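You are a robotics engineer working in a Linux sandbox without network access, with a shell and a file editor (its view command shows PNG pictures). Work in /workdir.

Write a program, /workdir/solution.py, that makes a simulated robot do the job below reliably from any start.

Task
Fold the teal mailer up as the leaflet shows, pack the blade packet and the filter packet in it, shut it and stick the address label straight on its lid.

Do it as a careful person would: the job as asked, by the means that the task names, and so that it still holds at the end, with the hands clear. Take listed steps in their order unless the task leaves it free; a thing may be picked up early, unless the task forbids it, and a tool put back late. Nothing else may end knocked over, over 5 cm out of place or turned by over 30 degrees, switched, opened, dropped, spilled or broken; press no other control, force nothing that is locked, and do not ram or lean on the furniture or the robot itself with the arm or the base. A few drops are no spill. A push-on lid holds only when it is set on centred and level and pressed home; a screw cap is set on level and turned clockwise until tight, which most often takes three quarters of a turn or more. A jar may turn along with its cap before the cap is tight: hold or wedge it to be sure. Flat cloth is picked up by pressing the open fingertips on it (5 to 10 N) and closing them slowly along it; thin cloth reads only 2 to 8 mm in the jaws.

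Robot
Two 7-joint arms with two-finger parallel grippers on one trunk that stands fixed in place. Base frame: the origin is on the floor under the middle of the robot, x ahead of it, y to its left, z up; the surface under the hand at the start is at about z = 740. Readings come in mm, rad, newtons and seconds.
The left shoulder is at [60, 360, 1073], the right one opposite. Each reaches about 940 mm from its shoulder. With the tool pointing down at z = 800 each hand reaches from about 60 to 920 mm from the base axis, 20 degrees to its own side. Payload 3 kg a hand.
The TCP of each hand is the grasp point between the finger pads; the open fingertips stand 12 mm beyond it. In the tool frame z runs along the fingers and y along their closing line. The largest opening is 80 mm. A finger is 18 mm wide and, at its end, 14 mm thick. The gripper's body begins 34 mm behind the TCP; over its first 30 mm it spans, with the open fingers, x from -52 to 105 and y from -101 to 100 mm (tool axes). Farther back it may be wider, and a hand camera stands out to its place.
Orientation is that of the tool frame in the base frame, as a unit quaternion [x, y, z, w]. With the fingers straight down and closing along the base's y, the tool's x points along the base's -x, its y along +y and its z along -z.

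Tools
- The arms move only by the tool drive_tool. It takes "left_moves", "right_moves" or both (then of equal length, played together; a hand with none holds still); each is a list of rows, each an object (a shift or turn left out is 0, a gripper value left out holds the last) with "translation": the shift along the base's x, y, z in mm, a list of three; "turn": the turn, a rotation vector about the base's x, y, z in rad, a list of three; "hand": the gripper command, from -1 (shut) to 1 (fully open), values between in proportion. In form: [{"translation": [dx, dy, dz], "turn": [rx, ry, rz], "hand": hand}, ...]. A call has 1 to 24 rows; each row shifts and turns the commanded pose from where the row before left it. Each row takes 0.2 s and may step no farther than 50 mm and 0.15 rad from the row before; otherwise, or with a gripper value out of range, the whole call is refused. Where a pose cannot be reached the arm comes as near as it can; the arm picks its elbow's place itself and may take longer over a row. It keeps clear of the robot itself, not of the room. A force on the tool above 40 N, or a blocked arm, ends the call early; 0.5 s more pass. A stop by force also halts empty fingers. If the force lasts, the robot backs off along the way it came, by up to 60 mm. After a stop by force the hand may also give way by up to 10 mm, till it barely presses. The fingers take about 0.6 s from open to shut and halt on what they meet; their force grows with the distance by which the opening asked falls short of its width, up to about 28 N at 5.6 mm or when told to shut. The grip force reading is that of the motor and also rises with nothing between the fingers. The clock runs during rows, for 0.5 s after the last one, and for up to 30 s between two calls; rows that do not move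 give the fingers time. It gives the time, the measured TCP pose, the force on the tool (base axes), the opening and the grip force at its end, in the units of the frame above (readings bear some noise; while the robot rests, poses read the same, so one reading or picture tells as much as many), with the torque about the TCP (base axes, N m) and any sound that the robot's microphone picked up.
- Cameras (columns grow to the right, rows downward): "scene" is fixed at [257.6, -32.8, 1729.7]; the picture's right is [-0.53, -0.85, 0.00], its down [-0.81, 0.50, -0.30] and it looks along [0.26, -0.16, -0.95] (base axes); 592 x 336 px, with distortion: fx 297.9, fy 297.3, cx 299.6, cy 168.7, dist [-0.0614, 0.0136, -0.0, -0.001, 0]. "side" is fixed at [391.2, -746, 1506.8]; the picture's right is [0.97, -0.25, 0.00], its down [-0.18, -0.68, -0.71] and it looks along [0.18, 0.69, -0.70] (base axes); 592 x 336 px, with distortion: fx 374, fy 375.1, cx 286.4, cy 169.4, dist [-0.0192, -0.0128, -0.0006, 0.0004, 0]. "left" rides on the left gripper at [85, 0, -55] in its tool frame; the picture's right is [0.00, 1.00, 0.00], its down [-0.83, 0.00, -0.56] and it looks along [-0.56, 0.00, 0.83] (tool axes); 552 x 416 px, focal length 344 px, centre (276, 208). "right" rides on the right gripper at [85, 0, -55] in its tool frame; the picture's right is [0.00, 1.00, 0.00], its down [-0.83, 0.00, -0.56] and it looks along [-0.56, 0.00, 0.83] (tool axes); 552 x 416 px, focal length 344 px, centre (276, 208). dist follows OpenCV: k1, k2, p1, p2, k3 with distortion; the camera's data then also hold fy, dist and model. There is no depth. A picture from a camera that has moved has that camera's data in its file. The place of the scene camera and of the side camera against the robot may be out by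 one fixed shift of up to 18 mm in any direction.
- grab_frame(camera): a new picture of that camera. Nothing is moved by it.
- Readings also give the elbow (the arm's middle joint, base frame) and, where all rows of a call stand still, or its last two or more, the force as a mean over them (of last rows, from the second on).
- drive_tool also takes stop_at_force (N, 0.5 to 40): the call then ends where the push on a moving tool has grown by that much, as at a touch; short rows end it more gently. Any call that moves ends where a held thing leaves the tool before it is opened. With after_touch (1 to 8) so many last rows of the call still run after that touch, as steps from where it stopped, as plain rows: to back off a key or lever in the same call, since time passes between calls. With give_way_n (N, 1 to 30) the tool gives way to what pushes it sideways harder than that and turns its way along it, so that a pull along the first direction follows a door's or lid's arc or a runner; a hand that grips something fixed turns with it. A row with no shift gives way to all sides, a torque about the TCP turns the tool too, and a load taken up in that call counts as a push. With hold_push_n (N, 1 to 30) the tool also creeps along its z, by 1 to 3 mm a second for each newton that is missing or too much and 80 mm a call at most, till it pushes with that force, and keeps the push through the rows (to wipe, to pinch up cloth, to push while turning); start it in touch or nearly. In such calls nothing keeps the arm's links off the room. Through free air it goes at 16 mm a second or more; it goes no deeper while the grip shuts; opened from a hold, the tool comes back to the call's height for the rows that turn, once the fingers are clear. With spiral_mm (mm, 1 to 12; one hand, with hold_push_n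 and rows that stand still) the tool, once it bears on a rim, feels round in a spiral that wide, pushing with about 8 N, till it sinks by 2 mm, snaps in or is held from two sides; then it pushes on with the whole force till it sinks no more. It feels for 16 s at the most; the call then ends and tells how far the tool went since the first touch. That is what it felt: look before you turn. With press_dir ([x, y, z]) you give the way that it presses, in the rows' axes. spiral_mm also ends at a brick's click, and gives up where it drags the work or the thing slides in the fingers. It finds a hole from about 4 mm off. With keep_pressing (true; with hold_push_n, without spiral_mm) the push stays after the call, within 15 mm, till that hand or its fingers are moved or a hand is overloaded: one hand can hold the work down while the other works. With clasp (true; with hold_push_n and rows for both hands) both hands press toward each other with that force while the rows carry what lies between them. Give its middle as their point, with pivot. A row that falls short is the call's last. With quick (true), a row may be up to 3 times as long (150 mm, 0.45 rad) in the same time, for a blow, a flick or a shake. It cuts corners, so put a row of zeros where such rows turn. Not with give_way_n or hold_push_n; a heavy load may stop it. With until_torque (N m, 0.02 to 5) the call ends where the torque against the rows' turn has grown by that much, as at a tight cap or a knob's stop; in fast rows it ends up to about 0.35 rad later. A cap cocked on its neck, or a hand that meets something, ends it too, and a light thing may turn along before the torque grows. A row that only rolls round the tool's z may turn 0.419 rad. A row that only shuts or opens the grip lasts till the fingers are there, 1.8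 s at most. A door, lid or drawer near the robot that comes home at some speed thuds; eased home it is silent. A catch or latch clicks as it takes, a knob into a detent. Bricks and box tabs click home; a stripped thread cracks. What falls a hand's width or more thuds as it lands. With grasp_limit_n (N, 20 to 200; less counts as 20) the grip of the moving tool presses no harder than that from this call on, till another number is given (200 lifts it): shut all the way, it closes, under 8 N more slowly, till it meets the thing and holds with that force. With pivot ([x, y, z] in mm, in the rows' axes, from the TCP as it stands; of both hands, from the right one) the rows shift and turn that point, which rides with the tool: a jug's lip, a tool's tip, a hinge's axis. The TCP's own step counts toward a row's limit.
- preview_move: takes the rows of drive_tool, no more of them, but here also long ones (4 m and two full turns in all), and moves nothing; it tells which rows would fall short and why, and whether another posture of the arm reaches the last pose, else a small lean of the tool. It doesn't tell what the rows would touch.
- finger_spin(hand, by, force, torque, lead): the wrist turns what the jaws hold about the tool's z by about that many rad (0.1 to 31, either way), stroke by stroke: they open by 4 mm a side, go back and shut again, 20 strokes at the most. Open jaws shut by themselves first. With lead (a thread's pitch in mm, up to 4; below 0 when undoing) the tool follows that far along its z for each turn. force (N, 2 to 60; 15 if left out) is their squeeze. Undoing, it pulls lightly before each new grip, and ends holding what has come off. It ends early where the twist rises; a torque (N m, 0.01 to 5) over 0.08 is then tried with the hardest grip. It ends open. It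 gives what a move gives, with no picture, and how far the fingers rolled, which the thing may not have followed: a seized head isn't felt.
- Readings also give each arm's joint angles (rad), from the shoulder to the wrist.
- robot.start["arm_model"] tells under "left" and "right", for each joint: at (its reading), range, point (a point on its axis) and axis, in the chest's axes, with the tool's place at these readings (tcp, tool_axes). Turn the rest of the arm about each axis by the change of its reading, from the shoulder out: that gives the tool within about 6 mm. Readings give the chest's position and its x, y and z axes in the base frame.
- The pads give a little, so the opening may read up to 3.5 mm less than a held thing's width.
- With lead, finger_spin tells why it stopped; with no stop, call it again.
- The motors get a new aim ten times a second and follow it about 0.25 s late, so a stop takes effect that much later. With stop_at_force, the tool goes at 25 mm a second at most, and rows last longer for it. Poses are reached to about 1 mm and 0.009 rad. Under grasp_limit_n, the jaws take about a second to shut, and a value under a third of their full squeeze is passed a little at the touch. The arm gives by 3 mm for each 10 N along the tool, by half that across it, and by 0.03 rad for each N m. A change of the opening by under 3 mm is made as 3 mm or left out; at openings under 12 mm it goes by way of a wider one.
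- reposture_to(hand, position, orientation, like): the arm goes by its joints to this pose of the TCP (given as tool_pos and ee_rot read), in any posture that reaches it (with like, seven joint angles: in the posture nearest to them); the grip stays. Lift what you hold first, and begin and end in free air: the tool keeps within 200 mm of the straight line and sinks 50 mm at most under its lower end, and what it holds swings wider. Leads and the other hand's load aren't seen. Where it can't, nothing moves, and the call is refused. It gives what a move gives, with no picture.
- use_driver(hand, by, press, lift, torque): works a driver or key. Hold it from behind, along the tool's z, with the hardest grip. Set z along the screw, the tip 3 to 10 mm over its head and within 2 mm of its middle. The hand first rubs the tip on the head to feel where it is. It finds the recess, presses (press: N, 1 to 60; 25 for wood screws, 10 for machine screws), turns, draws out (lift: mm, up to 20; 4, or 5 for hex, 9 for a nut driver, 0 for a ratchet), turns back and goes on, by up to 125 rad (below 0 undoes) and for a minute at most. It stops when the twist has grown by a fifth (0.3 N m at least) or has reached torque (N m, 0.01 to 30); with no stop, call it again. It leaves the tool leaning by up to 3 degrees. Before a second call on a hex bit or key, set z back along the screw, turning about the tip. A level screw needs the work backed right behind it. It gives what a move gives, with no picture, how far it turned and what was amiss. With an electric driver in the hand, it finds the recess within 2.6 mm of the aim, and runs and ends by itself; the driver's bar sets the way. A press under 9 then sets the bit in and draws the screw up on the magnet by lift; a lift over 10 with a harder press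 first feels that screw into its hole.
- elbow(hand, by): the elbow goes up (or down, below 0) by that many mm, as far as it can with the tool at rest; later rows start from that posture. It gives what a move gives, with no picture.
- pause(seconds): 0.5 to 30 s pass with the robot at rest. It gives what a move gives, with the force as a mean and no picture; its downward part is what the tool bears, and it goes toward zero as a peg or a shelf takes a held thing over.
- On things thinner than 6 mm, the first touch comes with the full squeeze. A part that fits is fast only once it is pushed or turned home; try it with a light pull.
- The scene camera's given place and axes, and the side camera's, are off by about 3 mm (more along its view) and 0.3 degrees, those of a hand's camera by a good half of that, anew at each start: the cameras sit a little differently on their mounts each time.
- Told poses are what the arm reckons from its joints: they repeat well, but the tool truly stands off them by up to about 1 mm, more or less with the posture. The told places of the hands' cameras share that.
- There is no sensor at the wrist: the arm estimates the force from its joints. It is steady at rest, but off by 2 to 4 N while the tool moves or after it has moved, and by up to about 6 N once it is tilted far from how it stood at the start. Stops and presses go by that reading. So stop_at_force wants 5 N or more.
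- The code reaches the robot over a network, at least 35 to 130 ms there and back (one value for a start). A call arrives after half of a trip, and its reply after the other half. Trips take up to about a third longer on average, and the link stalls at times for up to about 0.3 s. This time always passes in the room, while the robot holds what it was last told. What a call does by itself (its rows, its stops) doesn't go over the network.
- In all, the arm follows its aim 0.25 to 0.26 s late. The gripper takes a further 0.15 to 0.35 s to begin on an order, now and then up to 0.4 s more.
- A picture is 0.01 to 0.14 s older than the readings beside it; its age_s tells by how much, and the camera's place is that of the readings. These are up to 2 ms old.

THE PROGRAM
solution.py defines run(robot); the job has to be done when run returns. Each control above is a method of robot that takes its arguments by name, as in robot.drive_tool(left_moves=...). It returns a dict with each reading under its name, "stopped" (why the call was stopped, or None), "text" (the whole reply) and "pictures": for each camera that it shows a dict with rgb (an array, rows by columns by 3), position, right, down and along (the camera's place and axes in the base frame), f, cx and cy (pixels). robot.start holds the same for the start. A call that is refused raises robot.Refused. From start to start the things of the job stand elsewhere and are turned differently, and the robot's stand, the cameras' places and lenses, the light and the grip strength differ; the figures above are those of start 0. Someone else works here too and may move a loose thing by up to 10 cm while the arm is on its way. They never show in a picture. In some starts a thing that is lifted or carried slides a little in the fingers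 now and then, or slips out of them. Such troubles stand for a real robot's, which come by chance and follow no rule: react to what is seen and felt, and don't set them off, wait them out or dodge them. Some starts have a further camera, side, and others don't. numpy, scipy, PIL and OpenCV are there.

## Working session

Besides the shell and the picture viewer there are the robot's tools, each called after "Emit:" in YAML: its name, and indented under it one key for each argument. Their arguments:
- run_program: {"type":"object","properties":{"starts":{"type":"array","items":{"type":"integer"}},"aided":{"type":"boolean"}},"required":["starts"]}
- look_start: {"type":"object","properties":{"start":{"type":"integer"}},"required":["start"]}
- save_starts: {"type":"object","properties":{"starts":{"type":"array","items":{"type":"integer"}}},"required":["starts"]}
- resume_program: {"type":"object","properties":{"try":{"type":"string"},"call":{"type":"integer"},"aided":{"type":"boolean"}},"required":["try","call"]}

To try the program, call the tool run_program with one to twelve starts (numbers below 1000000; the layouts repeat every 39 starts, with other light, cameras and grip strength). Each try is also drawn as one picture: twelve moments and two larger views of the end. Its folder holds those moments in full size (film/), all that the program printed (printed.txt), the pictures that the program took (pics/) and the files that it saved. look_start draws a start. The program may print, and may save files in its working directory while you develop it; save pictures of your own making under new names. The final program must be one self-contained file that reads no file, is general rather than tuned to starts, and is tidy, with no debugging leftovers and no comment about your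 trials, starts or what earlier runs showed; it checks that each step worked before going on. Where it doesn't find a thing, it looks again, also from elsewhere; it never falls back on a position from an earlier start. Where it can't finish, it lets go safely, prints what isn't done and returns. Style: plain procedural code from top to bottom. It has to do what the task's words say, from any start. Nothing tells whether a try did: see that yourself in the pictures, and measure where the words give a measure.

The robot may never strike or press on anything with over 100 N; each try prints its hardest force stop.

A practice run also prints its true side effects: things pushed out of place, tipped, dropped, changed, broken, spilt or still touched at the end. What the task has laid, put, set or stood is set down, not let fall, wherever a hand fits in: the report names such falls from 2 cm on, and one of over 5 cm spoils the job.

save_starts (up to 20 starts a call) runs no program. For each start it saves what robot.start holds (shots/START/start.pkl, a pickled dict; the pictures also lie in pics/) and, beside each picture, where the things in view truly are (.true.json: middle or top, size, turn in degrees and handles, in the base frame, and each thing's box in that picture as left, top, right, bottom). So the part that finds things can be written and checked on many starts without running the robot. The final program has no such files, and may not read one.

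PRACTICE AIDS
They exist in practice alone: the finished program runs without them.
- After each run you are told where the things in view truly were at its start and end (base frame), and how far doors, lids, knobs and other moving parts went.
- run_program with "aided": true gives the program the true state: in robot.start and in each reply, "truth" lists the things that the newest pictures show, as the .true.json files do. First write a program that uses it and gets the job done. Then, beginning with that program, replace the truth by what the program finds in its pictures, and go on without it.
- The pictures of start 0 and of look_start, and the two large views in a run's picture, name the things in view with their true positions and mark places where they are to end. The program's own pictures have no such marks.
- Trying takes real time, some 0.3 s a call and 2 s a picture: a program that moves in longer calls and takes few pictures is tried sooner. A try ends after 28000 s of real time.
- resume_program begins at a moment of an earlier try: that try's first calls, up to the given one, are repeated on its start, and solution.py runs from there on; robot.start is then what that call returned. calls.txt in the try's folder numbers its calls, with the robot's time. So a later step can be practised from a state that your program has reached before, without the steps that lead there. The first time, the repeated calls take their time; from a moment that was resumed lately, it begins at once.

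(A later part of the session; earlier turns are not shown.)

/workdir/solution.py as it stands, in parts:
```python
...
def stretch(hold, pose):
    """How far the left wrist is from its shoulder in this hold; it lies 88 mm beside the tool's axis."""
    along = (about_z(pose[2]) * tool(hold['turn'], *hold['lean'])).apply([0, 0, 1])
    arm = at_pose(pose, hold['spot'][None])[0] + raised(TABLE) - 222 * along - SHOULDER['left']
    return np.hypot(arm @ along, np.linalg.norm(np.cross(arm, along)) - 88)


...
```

Emit:
run_program:
  starts: [803,793]
  aided: true

```text
start 803: the program ran to its end; ended at 99 s after 61 calls; force stops 0; side effects: none; picture: runs/080_start803/film.png
truly, at the start (base frame, mm): teal mailer middle [630.0, -22.0, 741.0], turned 52.0 degrees; blade packet middle [664.0, 245.0, 748.0], turned -87.0 degrees; teal mailer inside top [626.0, -19.0, 743.0], turned 52.0 degrees; filter packet middle [853.0, 243.0, 748.0], turned 180.0 degrees; address label middle [696.0, -330.0, 815.0], turned -90.0 degrees; teal mailer left inner wall middle [519.0, -166.0, 741.0], turned to 0.0 degrees (shut 90.0, open 0.0); teal mailer left wall top middle [538.0, -141.0, 741.0], turned to 0.0 degrees (shut 90.0, open 0.0); teal mailer left outer wall middle [558.0, -115.0, 741.0], turned to -0.0 degrees (shut 90.0, open 0.0); teal mailer left back ear middle [499.0, -58.0, 741.0], turned to 0.0 degrees (shut 90.0, open 0.0); yellow charging plug middle [724.0, 381.0, 746.0], turned -90.0 degrees; teal mailer left front ear middle [628.0, -158.0, 741.0], turned to -0.0 degrees (shut 90.0, open 0.0); red charging lead middle [603.0, 405.0, 743.0]; teal mailer right lid wing middle [559.0, 157.0, 741.0], turned to 0.0 degrees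 (shut 90.0, open 0.0); yellow charging plug middle [724.0, 429.0, 746.0], turned -90.0 degrees; teal mailer right back ear middle [631.0, 114.0, 741.0], turned to 0.0 degrees (shut 90.0, open 0.0); teal mailer left lid wing middle [439.0, 1.0, 741.0], turned to 0.0 degrees (shut 90.0, open 0.0)
truly, at the end (base frame, mm): teal mailer middle [630.0, -22.0, 741.0], turned 52.0 degrees; blade packet middle [576.0, 246.0, 748.0], turned 0.0 degrees; teal mailer inside top [626.0, -19.0, 743.0], turned 52.0 degrees; filter packet middle [757.0, 246.0, 748.0], turned 180.0 degrees; address label middle [696.0, -330.0, 815.0], turned -90.0 degrees; teal mailer left front ear middle [628.0, -158.0, 741.0], turned to -0.0 degrees (shut 90.0, open 0.0); teal mailer right lid wing middle [559.0, 157.0, 741.0], turned to 0.0 degrees (shut 90.0, open 0.0); teal mailer left inner wall middle [519.0, -166.0, 741.0], turned to 0.0 degrees (shut 90.0, open 0.0); label feeder middle [742.0, -330.0, 777.0], turned -90.0 degrees; teal mailer left wall top middle [538.0, -141.0, 741.0], turned to 0.0 degrees (shut 90.0, open 0.0); teal mailer left outer wall middle [558.0, -115.0, 741.0], turned to -0.0 degrees (shut 90.0, open 0.0); teal mailer right back ear middle [631.0, 114.0, 741.0], turned to 0.0 degrees (shut 90.0, open 0.0); red charging lead middle [603.0, 405.0, 743.0]; yellow charging plug middle [724.0, 381.0, 746.0], turned -90.0 degrees; teal mailer front wall middle [695.0, -72.0, 741.0], turned to 0.0 degrees (shut 90.0, open 0.0); teal mailer right inner wall middle [740.0, 122.0, 741.0], turned to 0.0 degrees (shut 90.0, open 0.0)
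truly, parts that move: teal mailer left inner wall turns from 90 (shut) to 0 (open) degrees: 0 at the start, 0 to 0 on the way, 0 at the end; teal mailer left wall top turns from 90 (shut) to 0 (open) degrees: 0 at the start, 0 to 0 on the way, 0 at the end; teal mailer left outer wall turns from 90 (shut) to 0 (open) degrees: -0 at the start, -0 to -0 on the way, -0 at the end; teal mailer left back ear turns from 90 (shut) to 0 (open) degrees: 0 at the start, 0 to 0 on the way, 0 at the end; teal mailer left front ear turns from 90 (shut) to 0 (open) degrees: -0 at the start, -0 to -0 on the way, -0 at the end; teal mailer right lid wing turns from 90 (shut) to 0 (open) degrees: 0 at the start, 0 to 0 on the way, 0 at the end; teal mailer right back ear turns from 90 (shut) to 0 (open) degrees: 0 at the start, 0 to 0 on the way, 0 at the end; teal mailer left lid wing turns from 90 (shut) to 0 (open) degrees: 0 at the start, 0 to 0 on the way, 0 at the end
11 18s edge 465 [630. -21.  53.] e(-0 1 0) mount [1.3 0.3] [-0.5 -3. ]
blade [666. 246. -87.] 180 (0, 0) 58 539
filter [853. 244.  -0.] 140 (15, 230) 0 694
filter [763. 245.  -0.] 180 (0, 0) 66 633
test end

start 793: the program ran to its end; ended at 81 s after 48 calls; force stops 0; side effects: none; picture: runs/080_start793/film.png
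truly, at the start (base frame, mm): teal mailer middle [591.0, -23.0, 741.0], turned -69.0 degrees; blade packet middle [840.0, 194.0, 748.0], turned 27.0 degrees; teal mailer inside top [595.0, -21.0, 743.0], turned -69.0 degrees; filter packet middle [635.0, 200.0, 748.0], turned -27.0 degrees; address label middle [772.0, -425.0, 815.0], turned -116.0 degrees; teal mailer right inner wall middle [656.0, -192.0, 741.0], turned to 0.0 degrees (shut 90.0, open 0.0); teal mailer right wall top middle [644.0, -163.0, 741.0], turned to 0.0 degrees (shut 90.0, open 0.0); teal mailer right front ear middle [553.0, -153.0, 741.0], turned to -0.0 degrees (shut 90.0, open 0.0); teal mailer right outer wall middle [633.0, -132.0, 741.0], turned to -0.0 degrees (shut 90.0, open 0.0); red charging lead middle [603.0, 305.0, 743.0]; teal mailer left inner wall middle [526.0, 147.0, 741.0], turned to 0.0 degrees (shut 90.0, open 0.0); teal mailer right back ear middle [706.0, -95.0, 741.0], turned to 0.0 degrees (shut 90.0, open 0.0); teal mailer left wall top middle [537.0, 117.0, 741.0], turned to 0.0 degrees (shut 90.0, open 0.0); yellow charging plug middle [724.0, 281.0, 746.0], turned -90.0 degrees; teal mailer left back ear middle [628.0, 108.0, 741.0], turned to 0.0 degrees (shut 90.0, open 0.0); teal mailer left outer wall middle [549.0, 87.0, 741.0], turned to -0.0 degrees (shut 90.0, open 0.0)
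truly, at the end (base frame, mm): teal mailer middle [591.0, -23.0, 741.0], turned -69.0 degrees; blade packet middle [745.0, 201.0, 748.0], turned 0.0 degrees; teal mailer inside top [595.0, -21.0, 743.0], turned -69.0 degrees; filter packet middle [613.0, 214.0, 748.0], turned 0.0 degrees; address label middle [772.0, -425.0, 815.0], turned -116.0 degrees; red charging lead middle [603.0, 305.0, 743.0]; teal mailer right inner wall middle [656.0, -192.0, 741.0], turned to 0.0 degrees (shut 90.0, open 0.0); teal mailer right wall top middle [644.0, -163.0, 741.0], turned to 0.0 degrees (shut 90.0, open 0.0); teal mailer right front ear middle [553.0, -153.0, 741.0], turned to -0.0 degrees (shut 90.0, open 0.0); teal mailer left inner wall middle [526.0, 147.0, 741.0], turned to 0.0 degrees (shut 90.0, open 0.0); teal mailer right outer wall middle [633.0, -132.0, 741.0], turned to -0.0 degrees (shut 90.0, open 0.0); yellow charging plug middle [724.0, 281.0, 746.0], turned -90.0 degrees; teal mailer left back ear middle [628.0, 108.0, 741.0], turned to 0.0 degrees (shut 90.0, open 0.0); teal mailer left wall top middle [537.0, 117.0, 741.0], turned to 0.0 degrees (shut 90.0, open 0.0); yellow charging plug middle [724.0, 329.0, 746.0], turned -90.0 degrees; teal mailer left lid wing middle [710.0, 128.0, 741.0], turned to 0.0 degrees (shut 90.0, open 0.0)
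truly, parts that move: teal mailer right inner wall turns from 90 (shut) to 0 (open) degrees: 0 at the start, 0 to 0 on the way, 0 at the end; teal mailer right wall top turns from 90 (shut) to 0 (open) degrees: 0 at the start, 0 to 0 on the way, 0 at the end; teal mailer right front ear turns from 90 (shut) to 0 (open) degrees: -0 at the start, -0 to -0 on the way, -0 at the end; teal mailer right outer wall turns from 90 (shut) to 0 (open) degrees: -0 at the start, -0 to -0 on the way, -0 at the end; teal mailer left inner wall turns from 90 (shut) to 0 (open) degrees: 0 at the start, 0 to 0 on the way, 0 at the end; teal mailer right back ear turns from 90 (shut) to 0 (open) degrees: 0 at the start, 0 to 0 on the way, 0 at the end; teal mailer left wall top turns from 90 (shut) to 0 (open) degrees: 0 at the start, 0 to 0 on the way, 0 at the end; teal mailer left back ear turns from 90 (shut) to 0 (open) degrees: 0 at the start, 0 to 0 on the way, 0 at the end
11 18s edge 466 [591. -22. -69.] e(1 1 0) mount [-0.7 -0.1] [ 0.2 -1.8]
blade [839. 194.  27.] 180 (0, 0) 58 695
filter [635. 199. -27.] 180 (0, 0) 66 520
test end
```

```bash
cd /workdir; tools/mkfinal; cp solution.py out/final_081.py
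```

```text
unused: ['run'] dups: set()
long: [] lines 1834 triple blanks 0
unbound: set()
```

Emit:
run_program:
  starts: [804,805,806,807,808,809,810,811,812,813,814,815]

```text
start 804: the program ran to its end; ended at 1048 s after 503 calls; force stops 0; side effects: none; picture: runs/081_start804/film.png
truly, at the start (base frame, mm): teal mailer middle [512.0, -50.0, 741.0], turned -80.0 degrees; blade packet middle [577.0, 313.0, 748.0], turned -33.0 degrees; teal mailer inside top [516.0, -49.0, 743.0], turned -80.0 degrees; filter packet middle [793.0, 122.0, 748.0], turned -174.0 degrees; address label middle [644.0, -334.0, 815.0], turned -117.0 degrees; teal mailer left inner wall middle [479.0, 129.0, 741.0], turned to 0.0 degrees (shut 90.0, open 0.0); teal mailer left wall top middle [485.0, 97.0, 741.0], turned to 0.0 degrees (shut 90.0, open 0.0); teal mailer right front ear middle [451.0, -172.0, 741.0], turned to -0.0 degrees (shut 90.0, open 0.0); teal mailer right wall top middle [539.0, -198.0, 741.0], turned to 0.0 degrees (shut 90.0, open 0.0); teal mailer right outer wall middle [533.0, -166.0, 741.0], turned to -0.0 degrees (shut 90.0, open 0.0); teal mailer right inner wall middle [544.0, -229.0, 741.0], turned to 0.0 degrees (shut 90.0, open 0.0); teal mailer left outer wall middle [491.0, 66.0, 741.0], turned to -0.0 degrees (shut 90.0, open 0.0); teal mailer left back ear middle [573.0, 71.0, 741.0], turned to 0.0 degrees (shut 90.0, open 0.0); teal mailer left front ear middle [412.0, 42.0, 741.0], turned to -0.0 degrees (shut 90.0, open 0.0); teal mailer front wall middle [430.0, -65.0, 741.0], turned to -0.0 degrees (shut 90.0, open 0.0); teal mailer right back ear middle [612.0, -142.0, 741.0], turned to 0.0 degrees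 (shut 90.0, open 0.0)
truly, at the end (base frame, mm): teal mailer middle [537.0, -43.0, 741.0], turned 87.0 degrees; blade packet middle [506.0, -41.0, 751.0], turned -92.0 degrees; teal mailer inside top [533.0, -43.0, 743.0], turned 87.0 degrees; filter packet middle [550.0, -43.0, 751.0], turned -92.0 degrees; address label middle [536.0, -23.0, 799.0], turned -91.0 degrees; teal mailer left wall top middle [532.0, -128.0, 800.0], turned to 89.0 degrees (shut 90.0, open 0.0); teal mailer right wall top middle [541.0, 42.0, 800.0], turned to 89.6 degrees (shut 90.0, open 0.0); teal mailer left outer wall middle [532.0, -132.0, 771.0], turned to 89.5 degrees (shut 90.0, open 0.0); teal mailer left lid wing middle [532.0, -119.0, 776.0], turned to 91.9 degrees (shut 90.0, open 0.0); teal mailer right outer wall middle [541.0, 45.0, 771.0], turned to 89.5 degrees (shut 90.0, open 0.0); teal mailer left inner wall middle [533.0, -124.0, 771.0], turned to 90.3 degrees (shut 90.0, open 0.0); teal mailer left front ear middle [563.0, -130.0, 769.0], turned to 89.5 degrees (shut 90.0, open 0.0); teal mailer right lid wing middle [540.0, 33.0, 776.0], turned to 91.7 degrees (shut 90.0, open 0.0); teal mailer left back ear middle [503.0, -127.0, 769.0], turned to 89.5 degrees (shut 90.0, open 0.0); teal mailer right inner wall middle [541.0, 38.0, 771.0], turned to 89.7 degrees (shut 90.0, open 0.0); label feeder middle [685.0, -354.0, 777.0], turned -117.0 degrees
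truly, parts that move: teal mailer left inner wall turns from 90 (shut) to 0 (open) degrees: 0 at the start, 0 to 108.2 on the way, 90.3 at the end; teal mailer left wall top turns from 90 (shut) to 0 (open) degrees: 0 at the start, 0 to 98.9 on the way, 89 at the end; teal mailer right front ear turns from 90 (shut) to 0 (open) degrees: -0 at the start, -51.7 to 150.4 on the way, 89.5 at the end; teal mailer right wall top turns from 90 (shut) to 0 (open) degrees: 0 at the start, -0.2 to 99.3 on the way, 89.6 at the end; teal mailer right outer wall turns from 90 (shut) to 0 (open) degrees: -0 at the start, -1.3 to 90.5 on the way, 89.5 at the end; teal mailer right inner wall turns from 90 (shut) to 0 (open) degrees: 0 at the start, -0.1 to 102.7 on the way, 89.7 at the end; teal mailer left outer wall turns from 90 (shut) to 0 (open) degrees: -0 at the start, -0 to 90.4 on the way, 89.5 at the end; teal mailer left back ear turns from 90 (shut) to 0 (open) degrees: 0 at the start, -0.3 to 135.5 on the way, 89.5 at the end
The mailer is folded, packed, shut and labelled.

start 805: the program ran to its end; ended at 1066 s after 521 calls; force stops 0; side effects: none; picture: runs/081_start805/film.png
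truly, at the start (base frame, mm): teal mailer middle [552.0, -112.0, 741.0], turned -86.0 degrees; blade packet middle [730.0, 208.0, 748.0], turned -145.0 degrees; teal mailer inside top [556.0, -112.0, 743.0], turned -86.0 degrees; filter packet middle [662.0, 96.0, 748.0], turned -153.0 degrees; address label middle [758.0, -436.0, 815.0], turned -58.0 degrees; yellow charging plug middle [724.0, 281.0, 746.0], turned -90.0 degrees; red charging lead middle [603.0, 305.0, 743.0]; yellow charging plug middle [724.0, 329.0, 746.0], turned -90.0 degrees; teal mailer left inner wall middle [538.0, 69.0, 741.0], turned to 0.0 degrees (shut 90.0, open 0.0); teal mailer right front ear middle [479.0, -227.0, 741.0], turned to -0.0 degrees (shut 90.0, open 0.0); teal mailer left back ear middle [625.0, 2.0, 741.0], turned to 0.0 degrees (shut 90.0, open 0.0); teal mailer left wall top middle [540.0, 37.0, 741.0], turned to 0.0 degrees (shut 90.0, open 0.0); teal mailer left lid wing middle [709.0, -2.0, 741.0], turned to 0.0 degrees (shut 90.0, open 0.0); yellow charging plug middle [724.0, 389.0, 746.0], turned -90.0 degrees; teal mailer right inner wall middle [566.0, -293.0, 741.0], turned to 0.0 degrees (shut 90.0, open 0.0); teal mailer right wall top middle [564.0, -262.0, 741.0], turned to 0.0 degrees (shut 90.0, open 0.0)
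truly, at the end (base frame, mm): teal mailer middle [534.0, -43.0, 741.0], turned 87.0 degrees; blade packet middle [505.0, -40.0, 751.0], turned 86.0 degrees; teal mailer inside top [531.0, -43.0, 743.0], turned 87.0 degrees; filter packet middle [550.0, -41.0, 751.0], turned -93.0 degrees; address label middle [532.0, -21.0, 799.0], turned -93.0 degrees; teal mailer left wall top middle [530.0, -128.0, 800.0], turned to 88.6 degrees (shut 90.0, open 0.0); teal mailer right wall top middle [539.0, 42.0, 800.0], turned to 88.2 degrees (shut 90.0, open 0.0); teal mailer left outer wall middle [530.0, -131.0, 771.0], turned to 89.5 degrees (shut 90.0, open 0.0); teal mailer left lid wing middle [530.0, -119.0, 776.0], turned to 92.4 degrees (shut 90.0, open 0.0); teal mailer left inner wall middle [531.0, -124.0, 771.0], turned to 90.7 degrees (shut 90.0, open 0.0); teal mailer left front ear middle [561.0, -129.0, 769.0], turned to 89.5 degrees (shut 90.0, open 0.0); teal mailer right outer wall middle [539.0, 46.0, 771.0], turned to 89.5 degrees (shut 90.0, open 0.0); teal mailer right lid wing middle [538.0, 34.0, 776.0], turned to 90.4 degrees (shut 90.0, open 0.0); teal mailer left back ear middle [501.0, -126.0, 769.0], turned to 89.5 degrees (shut 90.0, open 0.0); teal mailer right inner wall middle [538.0, 38.0, 771.0], turned to 91.1 degrees (shut 90.0, open 0.0); teal mailer right back ear middle [509.0, 44.0, 769.0], turned to 89.5 degrees (shut 90.0, open 0.0)
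truly, parts that move: teal mailer left inner wall turns from 90 (shut) to 0 (open) degrees: 0 at the start, 0 to 109.1 on the way, 90.7 at the end; teal mailer right front ear turns from 90 (shut) to 0 (open) degrees: -0 at the start, -51 to 149.8 on the way, 89.5 at the end; teal mailer left back ear turns from 90 (shut) to 0 (open) degrees: 0 at the start, -0.7 to 135 on the way, 89.5 at the end; teal mailer left wall top turns from 90 (shut) to 0 (open) degrees: 0 at the start, 0 to 98.9 on the way, 88.6 at the end; teal mailer left lid wing turns from 90 (shut) to 0 (open) degrees: 0 at the start, 0 to 155.7 on the way, 92.4 at the end; teal mailer right inner wall turns from 90 (shut) to 0 (open) degrees: 0 at the start, -0.2 to 110.2 on the way, 91.1 at the end; teal mailer right wall top turns from 90 (shut) to 0 (open) degrees: 0 at the start, -0.4 to 99.3 on the way, 88.2 at the end; teal mailer right outer wall turns from 90 (shut) to 0 (open) degrees: -0 at the start, -1.9 to 90.5 on the way, 89.5 at the end
The mailer is folded, packed, shut and labelled.

start 806: the program ran to its end; ended at 201 s after 124 calls; force stops 0; side effects: none; picture: runs/081_start806/film.png
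truly, at the start (base frame, mm): teal mailer middle [433.0, -33.0, 741.0], turned -86.0 degrees; blade packet middle [571.0, 187.0, 748.0], turned 8.0 degrees; teal mailer inside top [437.0, -32.0, 743.0], turned -86.0 degrees; filter packet middle [383.0, 232.0, 748.0], turned -21.0 degrees; address label middle [570.0, -335.0, 815.0], turned -83.0 degrees; label feeder middle [615.0, -330.0, 777.0], turned -83.0 degrees; mailer leaflet middle [826.0, -103.0, 885.0], turned -89.0 degrees; yellow charging plug middle [574.0, 331.0, 746.0], turned -90.0 degrees; yellow charging plug middle [574.0, 379.0, 746.0], turned -90.0 degrees; teal mailer right lid wing middle [606.0, -118.0, 741.0], turned to 0.0 degrees (shut 90.0, open 0.0); teal mailer right back ear middle [523.0, -135.0, 741.0], turned to 0.0 degrees (shut 90.0, open 0.0); yellow charging plug middle [574.0, 439.0, 746.0], turned -90.0 degrees; red charging lead middle [453.0, 355.0, 743.0]; teal mailer right inner wall middle [448.0, -214.0, 741.0], turned to 0.0 degrees (shut 90.0, open 0.0); yellow charging plug middle [574.0, 487.0, 746.0], turned -90.0 degrees; teal mailer right wall top middle [445.0, -182.0, 741.0], turned to 0.0 degrees (shut 90.0, open 0.0)
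truly, at the end (base frame, mm): teal mailer middle [433.0, -33.0, 741.0], turned -86.0 degrees; blade packet middle [494.0, 252.0, 748.0], turned 0.0 degrees; teal mailer inside top [437.0, -32.0, 743.0], turned -86.0 degrees; filter packet middle [387.0, 276.0, 748.0], turned 0.0 degrees; address label middle [570.0, -335.0, 815.0], turned -83.0 degrees; red charging lead middle [453.0, 355.0, 743.0]; teal mailer left inner wall middle [419.0, 148.0, 741.0], turned to 0.0 degrees (shut 90.0, open 0.0); teal mailer left wall top middle [422.0, 117.0, 741.0], turned to 0.0 degrees (shut 90.0, open 0.0); yellow charging plug middle [574.0, 331.0, 746.0], turned -90.0 degrees; teal mailer left outer wall middle [424.0, 85.0, 741.0], turned to -0.0 degrees (shut 90.0, open 0.0); red charging lead middle [453.0, 463.0, 743.0]; yellow charging plug middle [574.0, 379.0, 746.0], turned -90.0 degrees; teal mailer left front ear middle [344.0, 69.0, 741.0], turned to -0.0 degrees (shut 90.0, open 0.0); label feeder middle [615.0, -330.0, 777.0], turned -83.0 degrees; teal mailer left back ear middle [506.0, 82.0, 741.0], turned to 0.0 degrees (shut 90.0, open 0.0); yellow charging plug middle [574.0, 439.0, 746.0], turned -90.0 degrees
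truly, parts that move: teal mailer right lid wing turns from 90 (shut) to 0 (open) degrees: 0 at the start, 0 to 0 on the way, 0 at the end; teal mailer right back ear turns from 90 (shut) to 0 (open) degrees: 0 at the start, 0 to 0 on the way, 0 at the end; teal mailer right inner wall turns from 90 (shut) to 0 (open) degrees: 0 at the start, 0 to 0 on the way, 0 at the end; teal mailer right wall top turns from 90 (shut) to 0 (open) degrees: 0 at the start, 0 to 0 on the way, 0 at the end; teal mailer right outer wall turns from 90 (shut) to 0 (open) degrees: -0 at the start, -0 to -0 on the way, -0 at the end; teal mailer left lid wing turns from 90 (shut) to 0 (open) degrees: 0 at the start, 0 to 0 on the way, 0 at the end; teal mailer left back ear turns from 90 (shut) to 0 (open) degrees: 0 at the start, 0 to 0 on the way, 0 at the end; teal mailer left inner wall turns from 90 (shut) to 0 (open) degrees: 0 at the start, 0 to 0 on the way, 0 at the end
Stopped (gave up on making room by the filter packet). Not done: folding the mailer, packing it, shutting it, labelling it.

start 807: the program ran to its end; ended at 1075 s after 550 calls; force stops 0; side effects: none; picture: runs/081_start807/film.png
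truly, at the start (base frame, mm): teal mailer middle [530.0, -113.0, 741.0], turned -117.0 degrees; blade packet middle [719.0, 226.0, 748.0], turned -46.0 degrees; teal mailer inside top [533.0, -115.0, 743.0], turned -117.0 degrees; filter packet middle [510.0, 112.0, 748.0], turned 173.0 degrees; address label middle [676.0, -344.0, 815.0], turned -109.0 degrees; label feeder middle [719.0, -359.0, 777.0], turned -109.0 degrees; teal mailer right lid wing middle [631.0, -277.0, 741.0], turned to 0.0 degrees (shut 90.0, open 0.0); teal mailer right back ear middle [552.0, -247.0, 741.0], turned to 0.0 degrees (shut 90.0, open 0.0); teal mailer lid middle [676.0, -189.0, 741.0], turned to -0.0 degrees (shut 90.0, open 0.0); teal mailer back wall middle [604.0, -152.0, 741.0], turned to -0.0 degrees (shut 90.0, open 0.0); teal mailer right outer wall middle [476.0, -218.0, 741.0], turned to -0.0 degrees (shut 90.0, open 0.0); teal mailer right wall top middle [461.0, -246.0, 741.0], turned to 0.0 degrees (shut 90.0, open 0.0); teal mailer tuck flap middle [745.0, -225.0, 741.0], turned to -0.0 degrees (shut 90.0, open 0.0); teal mailer right inner wall middle [446.0, -274.0, 741.0], turned to 0.0 degrees (shut 90.0, open 0.0); red charging lead middle [553.0, 355.0, 743.0]; teal mailer left front ear middle [507.0, 21.0, 741.0], turned to -0.0 degrees (shut 90.0, open 0.0)
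truly, at the end (base frame, mm): teal mailer middle [536.0, -40.0, 741.0], turned 86.0 degrees; blade packet middle [509.0, -41.0, 751.0], turned -95.0 degrees; teal mailer inside top [532.0, -40.0, 743.0], turned 86.0 degrees; filter packet middle [548.0, -43.0, 751.0], turned -94.0 degrees; address label middle [538.0, -19.0, 799.0], turned -95.0 degrees; teal mailer right wall top middle [543.0, 45.0, 800.0], turned to 88.7 degrees (shut 90.0, open 0.0); teal mailer left wall top middle [530.0, -125.0, 800.0], turned to 88.6 degrees (shut 90.0, open 0.0); teal mailer right outer wall middle [543.0, 48.0, 771.0], turned to 89.5 degrees (shut 90.0, open 0.0); teal mailer right lid wing middle [541.0, 35.0, 776.0], turned to 93.6 degrees (shut 90.0, open 0.0); teal mailer left outer wall middle [529.0, -128.0, 771.0], turned to 89.5 degrees (shut 90.0, open 0.0); teal mailer right inner wall middle [543.0, 41.0, 771.0], turned to 90.6 degrees (shut 90.0, open 0.0); teal mailer left lid wing middle [530.0, -116.0, 776.0], turned to 91.0 degrees (shut 90.0, open 0.0); teal mailer right back ear middle [513.0, 47.0, 769.0], turned to 89.5 degrees (shut 90.0, open 0.0); teal mailer left front ear middle [560.0, -127.0, 769.0], turned to 89.5 degrees (shut 90.0, open 0.0); teal mailer left inner wall middle [530.0, -121.0, 771.0], turned to 90.7 degrees (shut 90.0, open 0.0); teal mailer right front ear middle [573.0, 42.0, 769.0], turned to 89.5 degrees (shut 90.0, open 0.0)
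truly, parts that move: teal mailer right lid wing turns from 90 (shut) to 0 (open) degrees: 0 at the start, 0 to 157.1 on the way, 93.6 at the end; teal mailer right back ear turns from 90 (shut) to 0 (open) degrees: 0 at the start, -0.2 to 135.6 on the way, 89.5 at the end; teal mailer lid turns from 90 (shut) to 0 (open) degrees: -0 at the start, -130.7 to 91.5 on the way, 91.4 at the end; teal mailer back wall turns from 90 (shut) to 0 (open) degrees: -0 at the start, -0.1 to 134.3 on the way, 91.1 at the end; teal mailer right outer wall turns from 90 (shut) to 0 (open) degrees: -0 at the start, -1.1 to 90.4 on the way, 89.5 at the end; teal mailer right wall top turns from 90 (shut) to 0 (open) degrees: 0 at the start, -0.3 to 99 on the way, 88.7 at the end; teal mailer tuck flap turns from 90 (shut) to 0 (open) degrees: -0 at the start, -18.1 to 172 on the way, 88.1 at the end; teal mailer right inner wall turns from 90 (shut) to 0 (open) degrees: 0 at the start, -0.2 to 110.2 on the way, 90.6 at the end
Trying from elsewhere: reposture_to was refused: it found no way there; nothing moved
The mailer is folded, packed, shut and labelled.

start 808: the program ran to its end; ended at 1112 s after 534 calls; force stops 0; side effects: none; picture: runs/081_start808/film.png
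truly, at the start (base frame, mm): teal mailer middle [602.0, -66.0, 741.0], turned -54.0 degrees; blade packet middle [546.0, 209.0, 748.0], turned 49.0 degrees; teal mailer inside top [605.0, -64.0, 743.0], turned -54.0 degrees; filter packet middle [796.0, 308.0, 748.0], turned -163.0 degrees; address label middle [559.0, -330.0, 815.0], turned -114.0 degrees; label feeder middle [600.0, -348.0, 777.0], turned -114.0 degrees; teal mailer right front ear middle [600.0, -202.0, 741.0], turned to -0.0 degrees (shut 90.0, open 0.0); teal mailer front wall middle [535.0, -115.0, 741.0], turned to 0.0 degrees (shut 90.0, open 0.0); teal mailer right outer wall middle [671.0, -161.0, 741.0], turned to -0.0 degrees (shut 90.0, open 0.0); yellow charging plug middle [724.0, 381.0, 746.0], turned -90.0 degrees; teal mailer right wall top middle [690.0, -187.0, 741.0], turned to 0.0 degrees (shut 90.0, open 0.0); red charging lead middle [603.0, 405.0, 743.0]; teal mailer right inner wall middle [709.0, -213.0, 741.0], turned to 0.0 degrees (shut 90.0, open 0.0); teal mailer left lid wing middle [677.0, 110.0, 741.0], turned to 0.0 degrees (shut 90.0, open 0.0); yellow charging plug middle [724.0, 429.0, 746.0], turned -90.0 degrees; teal mailer left front ear middle [472.0, -27.0, 741.0], turned to -0.0 degrees (shut 90.0, open 0.0)
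truly, at the end (base frame, mm): teal mailer middle [539.0, -42.0, 741.0], turned 86.0 degrees; blade packet middle [510.0, -43.0, 751.0], turned 87.0 degrees; teal mailer inside top [535.0, -42.0, 743.0], turned 86.0 degrees; filter packet middle [552.0, -44.0, 751.0], turned -93.0 degrees; address label middle [539.0, -20.0, 799.0], turned -94.0 degrees; label feeder middle [600.0, -348.0, 777.0], turned -114.0 degrees; teal mailer left wall top middle [534.0, -127.0, 800.0], turned to 88.1 degrees (shut 90.0, open 0.0); teal mailer right wall top middle [545.0, 43.0, 800.0], turned to 89.8 degrees (shut 90.0, open 0.0); teal mailer left outer wall middle [533.0, -131.0, 771.0], turned to 89.5 degrees (shut 90.0, open 0.0); teal mailer left lid wing middle [533.0, -119.0, 776.0], turned to 90.6 degrees (shut 90.0, open 0.0); teal mailer right outer wall middle [545.0, 46.0, 771.0], turned to 89.5 degrees (shut 90.0, open 0.0); teal mailer left front ear middle [564.0, -129.0, 769.0], turned to 89.5 degrees (shut 90.0, open 0.0); teal mailer left inner wall middle [534.0, -124.0, 771.0], turned to 91.2 degrees (shut 90.0, open 0.0); teal mailer right lid wing middle [544.0, 34.0, 776.0], turned to 92.5 degrees (shut 90.0, open 0.0); teal mailer right inner wall middle [545.0, 39.0, 771.0], turned to 89.5 degrees (shut 90.0, open 0.0); teal mailer right back ear middle [515.0, 45.0, 769.0], turned to 89.5 degrees (shut 90.0, open 0.0)
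truly, parts that move: teal mailer right front ear turns from 90 (shut) to 0 (open) degrees: -0 at the start, -47.3 to 150.7 on the way, 89.5 at the end; teal mailer front wall turns from 90 (shut) to 0 (open) degrees: 0 at the start, 0 to 151.6 on the way, 89.1 at the end; teal mailer right outer wall turns from 90 (shut) to 0 (open) degrees: -0 at the start, -0.7 to 90.5 on the way, 89.5 at the end; teal mailer right wall top turns from 90 (shut) to 0 (open) degrees: 0 at the start, -0.8 to 99.2 on the way, 89.8 at the end; teal mailer right inner wall turns from 90 (shut) to 0 (open) degrees: 0 at the start, -0.8 to 104.7 on the way, 89.5 at the end; teal mailer left lid wing turns from 90 (shut) to 0 (open) degrees: 0 at the start, 0 to 152.8 on the way, 90.6 at the end; teal mailer left front ear turns from 90 (shut) to 0 (open) degrees: -0 at the start, -47.3 to 149.9 on the way, 89.5 at the end; teal mailer left inner wall turns from 90 (shut) to 0 (open) degrees: 0 at the start, 0 to 109.2 on the way, 91.2 at the end
The mailer is folded, packed, shut and labelled.

start 809: the program ran to its end; ended at 1200 s after 553 calls; force stops 0; side effects: none; picture: runs/081_start809/film.png
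truly, at the start (base frame, mm): teal mailer middle [429.0, -145.0, 741.0], turned -70.0 degrees; blade packet middle [509.0, 182.0, 748.0], turned -150.0 degrees; teal mailer inside top [433.0, -143.0, 743.0], turned -70.0 degrees; filter packet middle [738.0, 166.0, 748.0], turned -116.0 degrees; address label middle [458.0, -462.0, 815.0], turned -66.0 degrees; label feeder middle [500.0, -444.0, 777.0], turned -66.0 degrees; teal mailer right inner wall middle [492.0, -315.0, 741.0], turned to 0.0 degrees (shut 90.0, open 0.0); teal mailer right wall top middle [481.0, -285.0, 741.0], turned to 0.0 degrees (shut 90.0, open 0.0); teal mailer right outer wall middle [470.0, -255.0, 741.0], turned to -0.0 degrees (shut 90.0, open 0.0); teal mailer right front ear middle [390.0, -275.0, 741.0], turned to -0.0 degrees (shut 90.0, open 0.0); teal mailer right back ear middle [544.0, -218.0, 741.0], turned to 0.0 degrees (shut 90.0, open 0.0); teal mailer right lid wing middle [618.0, -180.0, 741.0], turned to 0.0 degrees (shut 90.0, open 0.0); teal mailer left lid wing middle [550.0, 5.0, 741.0], turned to 0.0 degrees (shut 90.0, open 0.0); yellow charging plug middle [574.0, 281.0, 746.0], turned -90.0 degrees; teal mailer front wall middle [352.0, -173.0, 741.0], turned to 0.0 degrees (shut 90.0, open 0.0); teal mailer back wall middle [507.0, -116.0, 741.0], turned to -0.0 degrees (shut 90.0, open 0.0)
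truly, at the end (base frame, mm): teal mailer middle [526.0, -41.0, 741.0], turned 86.0 degrees; teal mailer inside top [522.0, -41.0, 743.0], turned 86.0 degrees; filter packet middle [544.0, -41.0, 751.0], turned 86.0 degrees; address label middle [525.0, -20.0, 799.0], turned -94.0 degrees; teal mailer left wall top middle [521.0, -126.0, 800.0], turned to 88.6 degrees (shut 90.0, open 0.0); teal mailer right wall top middle [532.0, 44.0, 800.0], turned to 88.4 degrees (shut 90.0, open 0.0); teal mailer left outer wall middle [521.0, -129.0, 771.0], turned to 89.5 degrees (shut 90.0, open 0.0); label feeder middle [499.0, -444.0, 777.0], turned -66.0 degrees; teal mailer left lid wing middle [521.0, -118.0, 776.0], turned to 90.9 degrees (shut 90.0, open 0.0); teal mailer right outer wall middle [532.0, 47.0, 771.0], turned to 89.5 degrees (shut 90.0, open 0.0); yellow charging plug middle [574.0, 281.0, 746.0], turned -90.0 degrees; teal mailer right lid wing middle [531.0, 35.0, 776.0], turned to 92.0 degrees (shut 90.0, open 0.0); teal mailer left inner wall middle [521.0, -122.0, 771.0], turned to 90.7 degrees (shut 90.0, open 0.0); teal mailer left front ear middle [552.0, -128.0, 769.0], turned to 89.5 degrees (shut 90.0, open 0.0); teal mailer right inner wall middle [532.0, 40.0, 771.0], turned to 90.9 degrees (shut 90.0, open 0.0); teal mailer right back ear middle [502.0, 46.0, 769.0], turned to 89.5 degrees (shut 90.0, open 0.0)
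truly, parts that move: teal mailer right inner wall turns from 90 (shut) to 0 (open) degrees: 0 at the start, -0.3 to 109.5 on the way, 90.9 at the end; teal mailer right wall top turns from 90 (shut) to 0 (open) degrees: 0 at the start, -0.4 to 99.1 on the way, 88.4 at the end; teal mailer right outer wall turns from 90 (shut) to 0 (open) degrees: -0 at the start, -2.1 to 90.4 on the way, 89.5 at the end; teal mailer right front ear turns from 90 (shut) to 0 (open) degrees: -0 at the start, -49.8 to 150.7 on the way, 89.5 at the end; teal mailer right back ear turns from 90 (shut) to 0 (open) degrees: 0 at the start, -1.3 to 135.1 on the way, 89.5 at the end; teal mailer right lid wing turns from 90 (shut) to 0 (open) degrees: 0 at the start, 0 to 154.7 on the way, 92 at the end; teal mailer left lid wing turns from 90 (shut) to 0 (open) degrees: 0 at the start, 0 to 153 on the way, 90.9 at the end; teal mailer front wall turns from 90 (shut) to 0 (open) degrees: 0 at the start, 0 to 152.2 on the way, 89.1 at the end
Trying from elsewhere: the label is not to be seen
Trying from elsewhere: the label is not to be seen
The mailer is folded, packed, shut and labelled.

start 810: the program ran to its end; ended at 1053 s after 518 calls; force stops 0; side effects: none; picture: runs/081_start810/film.png
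truly, at the start (base frame, mm): teal mailer middle [728.0, 52.0, 741.0], turned 75.0 degrees; blade packet middle [629.0, 313.0, 748.0], turned -176.0 degrees; teal mailer inside top [724.0, 53.0, 743.0], turned 75.0 degrees; filter packet middle [785.0, 358.0, 748.0], turned -96.0 degrees; address label middle [651.0, -228.0, 815.0], turned -112.0 degrees; label feeder middle [693.0, -245.0, 777.0], turned -112.0 degrees; teal mailer right lid wing middle [593.0, 189.0, 741.0], turned to 0.0 degrees (shut 90.0, open 0.0); teal mailer left lid wing middle [543.0, -1.0, 741.0], turned to 0.0 degrees (shut 90.0, open 0.0); teal mailer left back ear middle [621.0, -32.0, 741.0], turned to 0.0 degrees (shut 90.0, open 0.0); teal mailer left inner wall middle [682.0, -123.0, 741.0], turned to 0.0 degrees (shut 90.0, open 0.0); teal mailer right back ear middle [676.0, 178.0, 741.0], turned to 0.0 degrees (shut 90.0, open 0.0); teal mailer left wall top middle [690.0, -93.0, 741.0], turned to 0.0 degrees (shut 90.0, open 0.0); teal mailer left outer wall middle [698.0, -61.0, 741.0], turned to -0.0 degrees (shut 90.0, open 0.0); teal mailer lid middle [569.0, 94.0, 741.0], turned to -0.0 degrees (shut 90.0, open 0.0); teal mailer tuck flap middle [493.0, 114.0, 741.0], turned to -0.0 degrees (shut 90.0, open 0.0); teal mailer right inner wall middle [774.0, 228.0, 741.0], turned to 0.0 degrees (shut 90.0, open 0.0)
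truly, at the end (base frame, mm): teal mailer middle [536.0, 2.0, 741.0], turned 86.0 degrees; blade packet middle [508.0, 8.0, 751.0], turned 87.0 degrees; teal mailer inside top [532.0, 3.0, 743.0], turned 86.0 degrees; filter packet middle [554.0, 4.0, 751.0], turned 87.0 degrees; address label middle [536.0, 22.0, 799.0], turned -93.0 degrees; teal mailer left wall top middle [530.0, -83.0, 800.0], turned to 89.0 degrees (shut 90.0, open 0.0); teal mailer right wall top middle [541.0, 87.0, 800.0], turned to 89.0 degrees (shut 90.0, open 0.0); label feeder middle [693.0, -245.0, 777.0], turned -112.0 degrees; teal mailer left outer wall middle [530.0, -86.0, 771.0], turned to 89.5 degrees (shut 90.0, open 0.0); teal mailer right outer wall middle [542.0, 91.0, 771.0], turned to 89.5 degrees (shut 90.0, open 0.0); teal mailer left lid wing middle [530.0, -74.0, 776.0], turned to 91.4 degrees (shut 90.0, open 0.0); teal mailer right lid wing middle [540.0, 79.0, 776.0], turned to 91.0 degrees (shut 90.0, open 0.0); teal mailer left front ear middle [561.0, -85.0, 769.0], turned to 89.5 degrees (shut 90.0, open 0.0); teal mailer left inner wall middle [531.0, -79.0, 771.0], turned to 90.3 degrees (shut 90.0, open 0.0); teal mailer right inner wall middle [541.0, 84.0, 771.0], turned to 90.3 degrees (shut 90.0, open 0.0); teal mailer right back ear middle [512.0, 89.0, 769.0], turned to 89.5 degrees (shut 90.0, open 0.0)
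truly, parts that move: teal mailer right lid wing turns from 90 (shut) to 0 (open) degrees: 0 at the start, 0 to 153.1 on the way, 91 at the end; teal mailer left lid wing turns from 90 (shut) to 0 (open) degrees: 0 at the start, 0 to 154.9 on the way, 91.4 at the end; teal mailer left back ear turns from 90 (shut) to 0 (open) degrees: 0 at the start, -0.8 to 135.9 on the way, 89.5 at the end; teal mailer left inner wall turns from 90 (shut) to 0 (open) degrees: 0 at the start, 0 to 107.8 on the way, 90.3 at the end; teal mailer right back ear turns from 90 (shut) to 0 (open) degrees: 0 at the start, -0.6 to 134.6 on the way, 89.5 at the end; teal mailer left wall top turns from 90 (shut) to 0 (open) degrees: 0 at the start, 0 to 99.2 on the way, 89 at the end; teal mailer left outer wall turns from 90 (shut) to 0 (open) degrees: -0 at the start, -0.1 to 90.5 on the way, 89.5 at the end; teal mailer lid turns from 90 (shut) to 0 (open) degrees: -0 at the start, -131.3 to 91.5 on the way, 91.3 at the end
The mailer is folded, packed, shut and labelled.

start 811: the program ran to its end; ended at 1104 s after 532 calls; force stops 0; side effects: none; picture: runs/081_start811/film.png
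truly, at the start (base frame, mm): teal mailer middle [595.0, -122.0, 741.0], turned -90.0 degrees; blade packet middle [574.0, 214.0, 748.0], turned 47.0 degrees; teal mailer inside top [599.0, -122.0, 743.0], turned -90.0 degrees; filter packet middle [721.0, 181.0, 748.0], turned -72.0 degrees; address label middle [614.0, -404.0, 815.0], turned -94.0 degrees; teal mailer right inner wall middle [596.0, -304.0, 741.0], turned to 0.0 degrees (shut 90.0, open 0.0); label feeder middle [659.0, -408.0, 777.0], turned -94.0 degrees; teal mailer right wall top middle [596.0, -272.0, 741.0], turned to 0.0 degrees (shut 90.0, open 0.0); teal mailer right front ear middle [514.0, -231.0, 741.0], turned to -0.0 degrees (shut 90.0, open 0.0); teal mailer right outer wall middle [595.0, -240.0, 741.0], turned to -0.0 degrees (shut 90.0, open 0.0); teal mailer right back ear middle [677.0, -230.0, 741.0], turned to 0.0 degrees (shut 90.0, open 0.0); teal mailer front wall middle [512.0, -123.0, 741.0], turned to 0.0 degrees (shut 90.0, open 0.0); teal mailer left inner wall middle [594.0, 59.0, 741.0], turned to 0.0 degrees (shut 90.0, open 0.0); teal mailer left wall top middle [594.0, 27.0, 741.0], turned to 0.0 degrees (shut 90.0, open 0.0); red charging lead middle [603.0, 355.0, 743.0]; teal mailer back wall middle [678.0, -122.0, 741.0], turned to -0.0 degrees (shut 90.0, open 0.0)
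truly, at the end (base frame, mm): teal mailer middle [534.0, -41.0, 741.0], turned 86.0 degrees; blade packet middle [503.0, -42.0, 751.0], turned 86.0 degrees; teal mailer inside top [530.0, -40.0, 743.0], turned 86.0 degrees; filter packet middle [545.0, -43.0, 751.0], turned 86.0 degrees; address label middle [533.0, -22.0, 799.0], turned -93.0 degrees; teal mailer right wall top middle [539.0, 44.0, 800.0], turned to 88.1 degrees (shut 90.0, open 0.0); teal mailer left wall top middle [528.0, -126.0, 800.0], turned to 88.9 degrees (shut 90.0, open 0.0); teal mailer right outer wall middle [539.0, 48.0, 771.0], turned to 89.5 degrees (shut 90.0, open 0.0); teal mailer left outer wall middle [528.0, -129.0, 771.0], turned to 89.5 degrees (shut 90.0, open 0.0); teal mailer left lid wing middle [528.0, -117.0, 776.0], turned to 91.2 degrees (shut 90.0, open 0.0); teal mailer right lid wing middle [538.0, 35.0, 776.0], turned to 93.3 degrees (shut 90.0, open 0.0); teal mailer left front ear middle [559.0, -127.0, 769.0], turned to 89.5 degrees (shut 90.0, open 0.0); teal mailer right inner wall middle [539.0, 41.0, 771.0], turned to 91.2 degrees (shut 90.0, open 0.0); teal mailer left inner wall middle [528.0, -122.0, 771.0], turned to 90.4 degrees (shut 90.0, open 0.0); teal mailer right back ear middle [509.0, 46.0, 769.0], turned to 89.5 degrees (shut 90.0, open 0.0); teal mailer right front ear middle [570.0, 42.0, 769.0], turned to 89.5 degrees (shut 90.0, open 0.0)
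truly, parts that move: teal mailer right inner wall turns from 90 (shut) to 0 (open) degrees: 0 at the start, -0.6 to 112.1 on the way, 91.2 at the end; teal mailer right wall top turns from 90 (shut) to 0 (open) degrees: 0 at the start, -0.6 to 99.1 on the way, 88.1 at the end; teal mailer right front ear turns from 90 (shut) to 0 (open) degrees: -0 at the start, -48.6 to 149.7 on the way, 89.5 at the end; teal mailer right outer wall turns from 90 (shut) to 0 (open) degrees: -0 at the start, -1.3 to 90.4 on the way, 89.5 at the end; teal mailer right back ear turns from 90 (shut) to 0 (open) degrees: 0 at the start, -0.4 to 135.9 on the way, 89.5 at the end; teal mailer front wall turns from 90 (shut) to 0 (open) degrees: 0 at the start, 0 to 151.9 on the way, 89.3 at the end; teal mailer left inner wall turns from 90 (shut) to 0 (open) degrees: 0 at the start, 0 to 109.1 on the way, 90.4 at the end; teal mailer left wall top turns from 90 (shut) to 0 (open) degrees: 0 at the start, 0 to 98.9 on the way, 88.9 at the end
The mailer is folded, packed, shut and labelled.

start 812: the program ran to its end; ended at 203 s after 135 calls; force stops 0; side effects: none; picture: runs/081_start812/film.png
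truly, at the start (base frame, mm): teal mailer middle [542.0, -45.0, 741.0], turned -93.0 degrees; blade packet middle [558.0, 264.0, 748.0], turned 160.0 degrees; teal mailer inside top [546.0, -45.0, 743.0], turned -93.0 degrees; filter packet middle [704.0, 207.0, 748.0], turned 163.0 degrees; address label middle [722.0, -279.0, 815.0], turned -65.0 degrees; label feeder middle [763.0, -260.0, 777.0], turned -65.0 degrees; teal mailer left inner wall middle [552.0, 137.0, 741.0], turned to 0.0 degrees (shut 90.0, open 0.0); teal mailer left wall top middle [550.0, 105.0, 741.0], turned to 0.0 degrees (shut 90.0, open 0.0); teal mailer right inner wall middle [532.0, -226.0, 741.0], turned to 0.0 degrees (shut 90.0, open 0.0); teal mailer right back ear middle [617.0, -157.0, 741.0], turned to 0.0 degrees (shut 90.0, open 0.0); teal mailer right wall top middle [534.0, -194.0, 741.0], turned to 0.0 degrees (shut 90.0, open 0.0); teal mailer left outer wall middle [548.0, 73.0, 741.0], turned to -0.0 degrees (shut 90.0, open 0.0); teal mailer right outer wall middle [535.0, -162.0, 741.0], turned to -0.0 degrees (shut 90.0, open 0.0); teal mailer left front ear middle [466.0, 68.0, 741.0], turned to -0.0 degrees (shut 90.0, open 0.0); teal mailer right lid wing middle [701.0, -152.0, 741.0], turned to 0.0 degrees (shut 90.0, open 0.0); teal mailer left back ear middle [629.0, 59.0, 741.0], turned to 0.0 degrees (shut 90.0, open 0.0)
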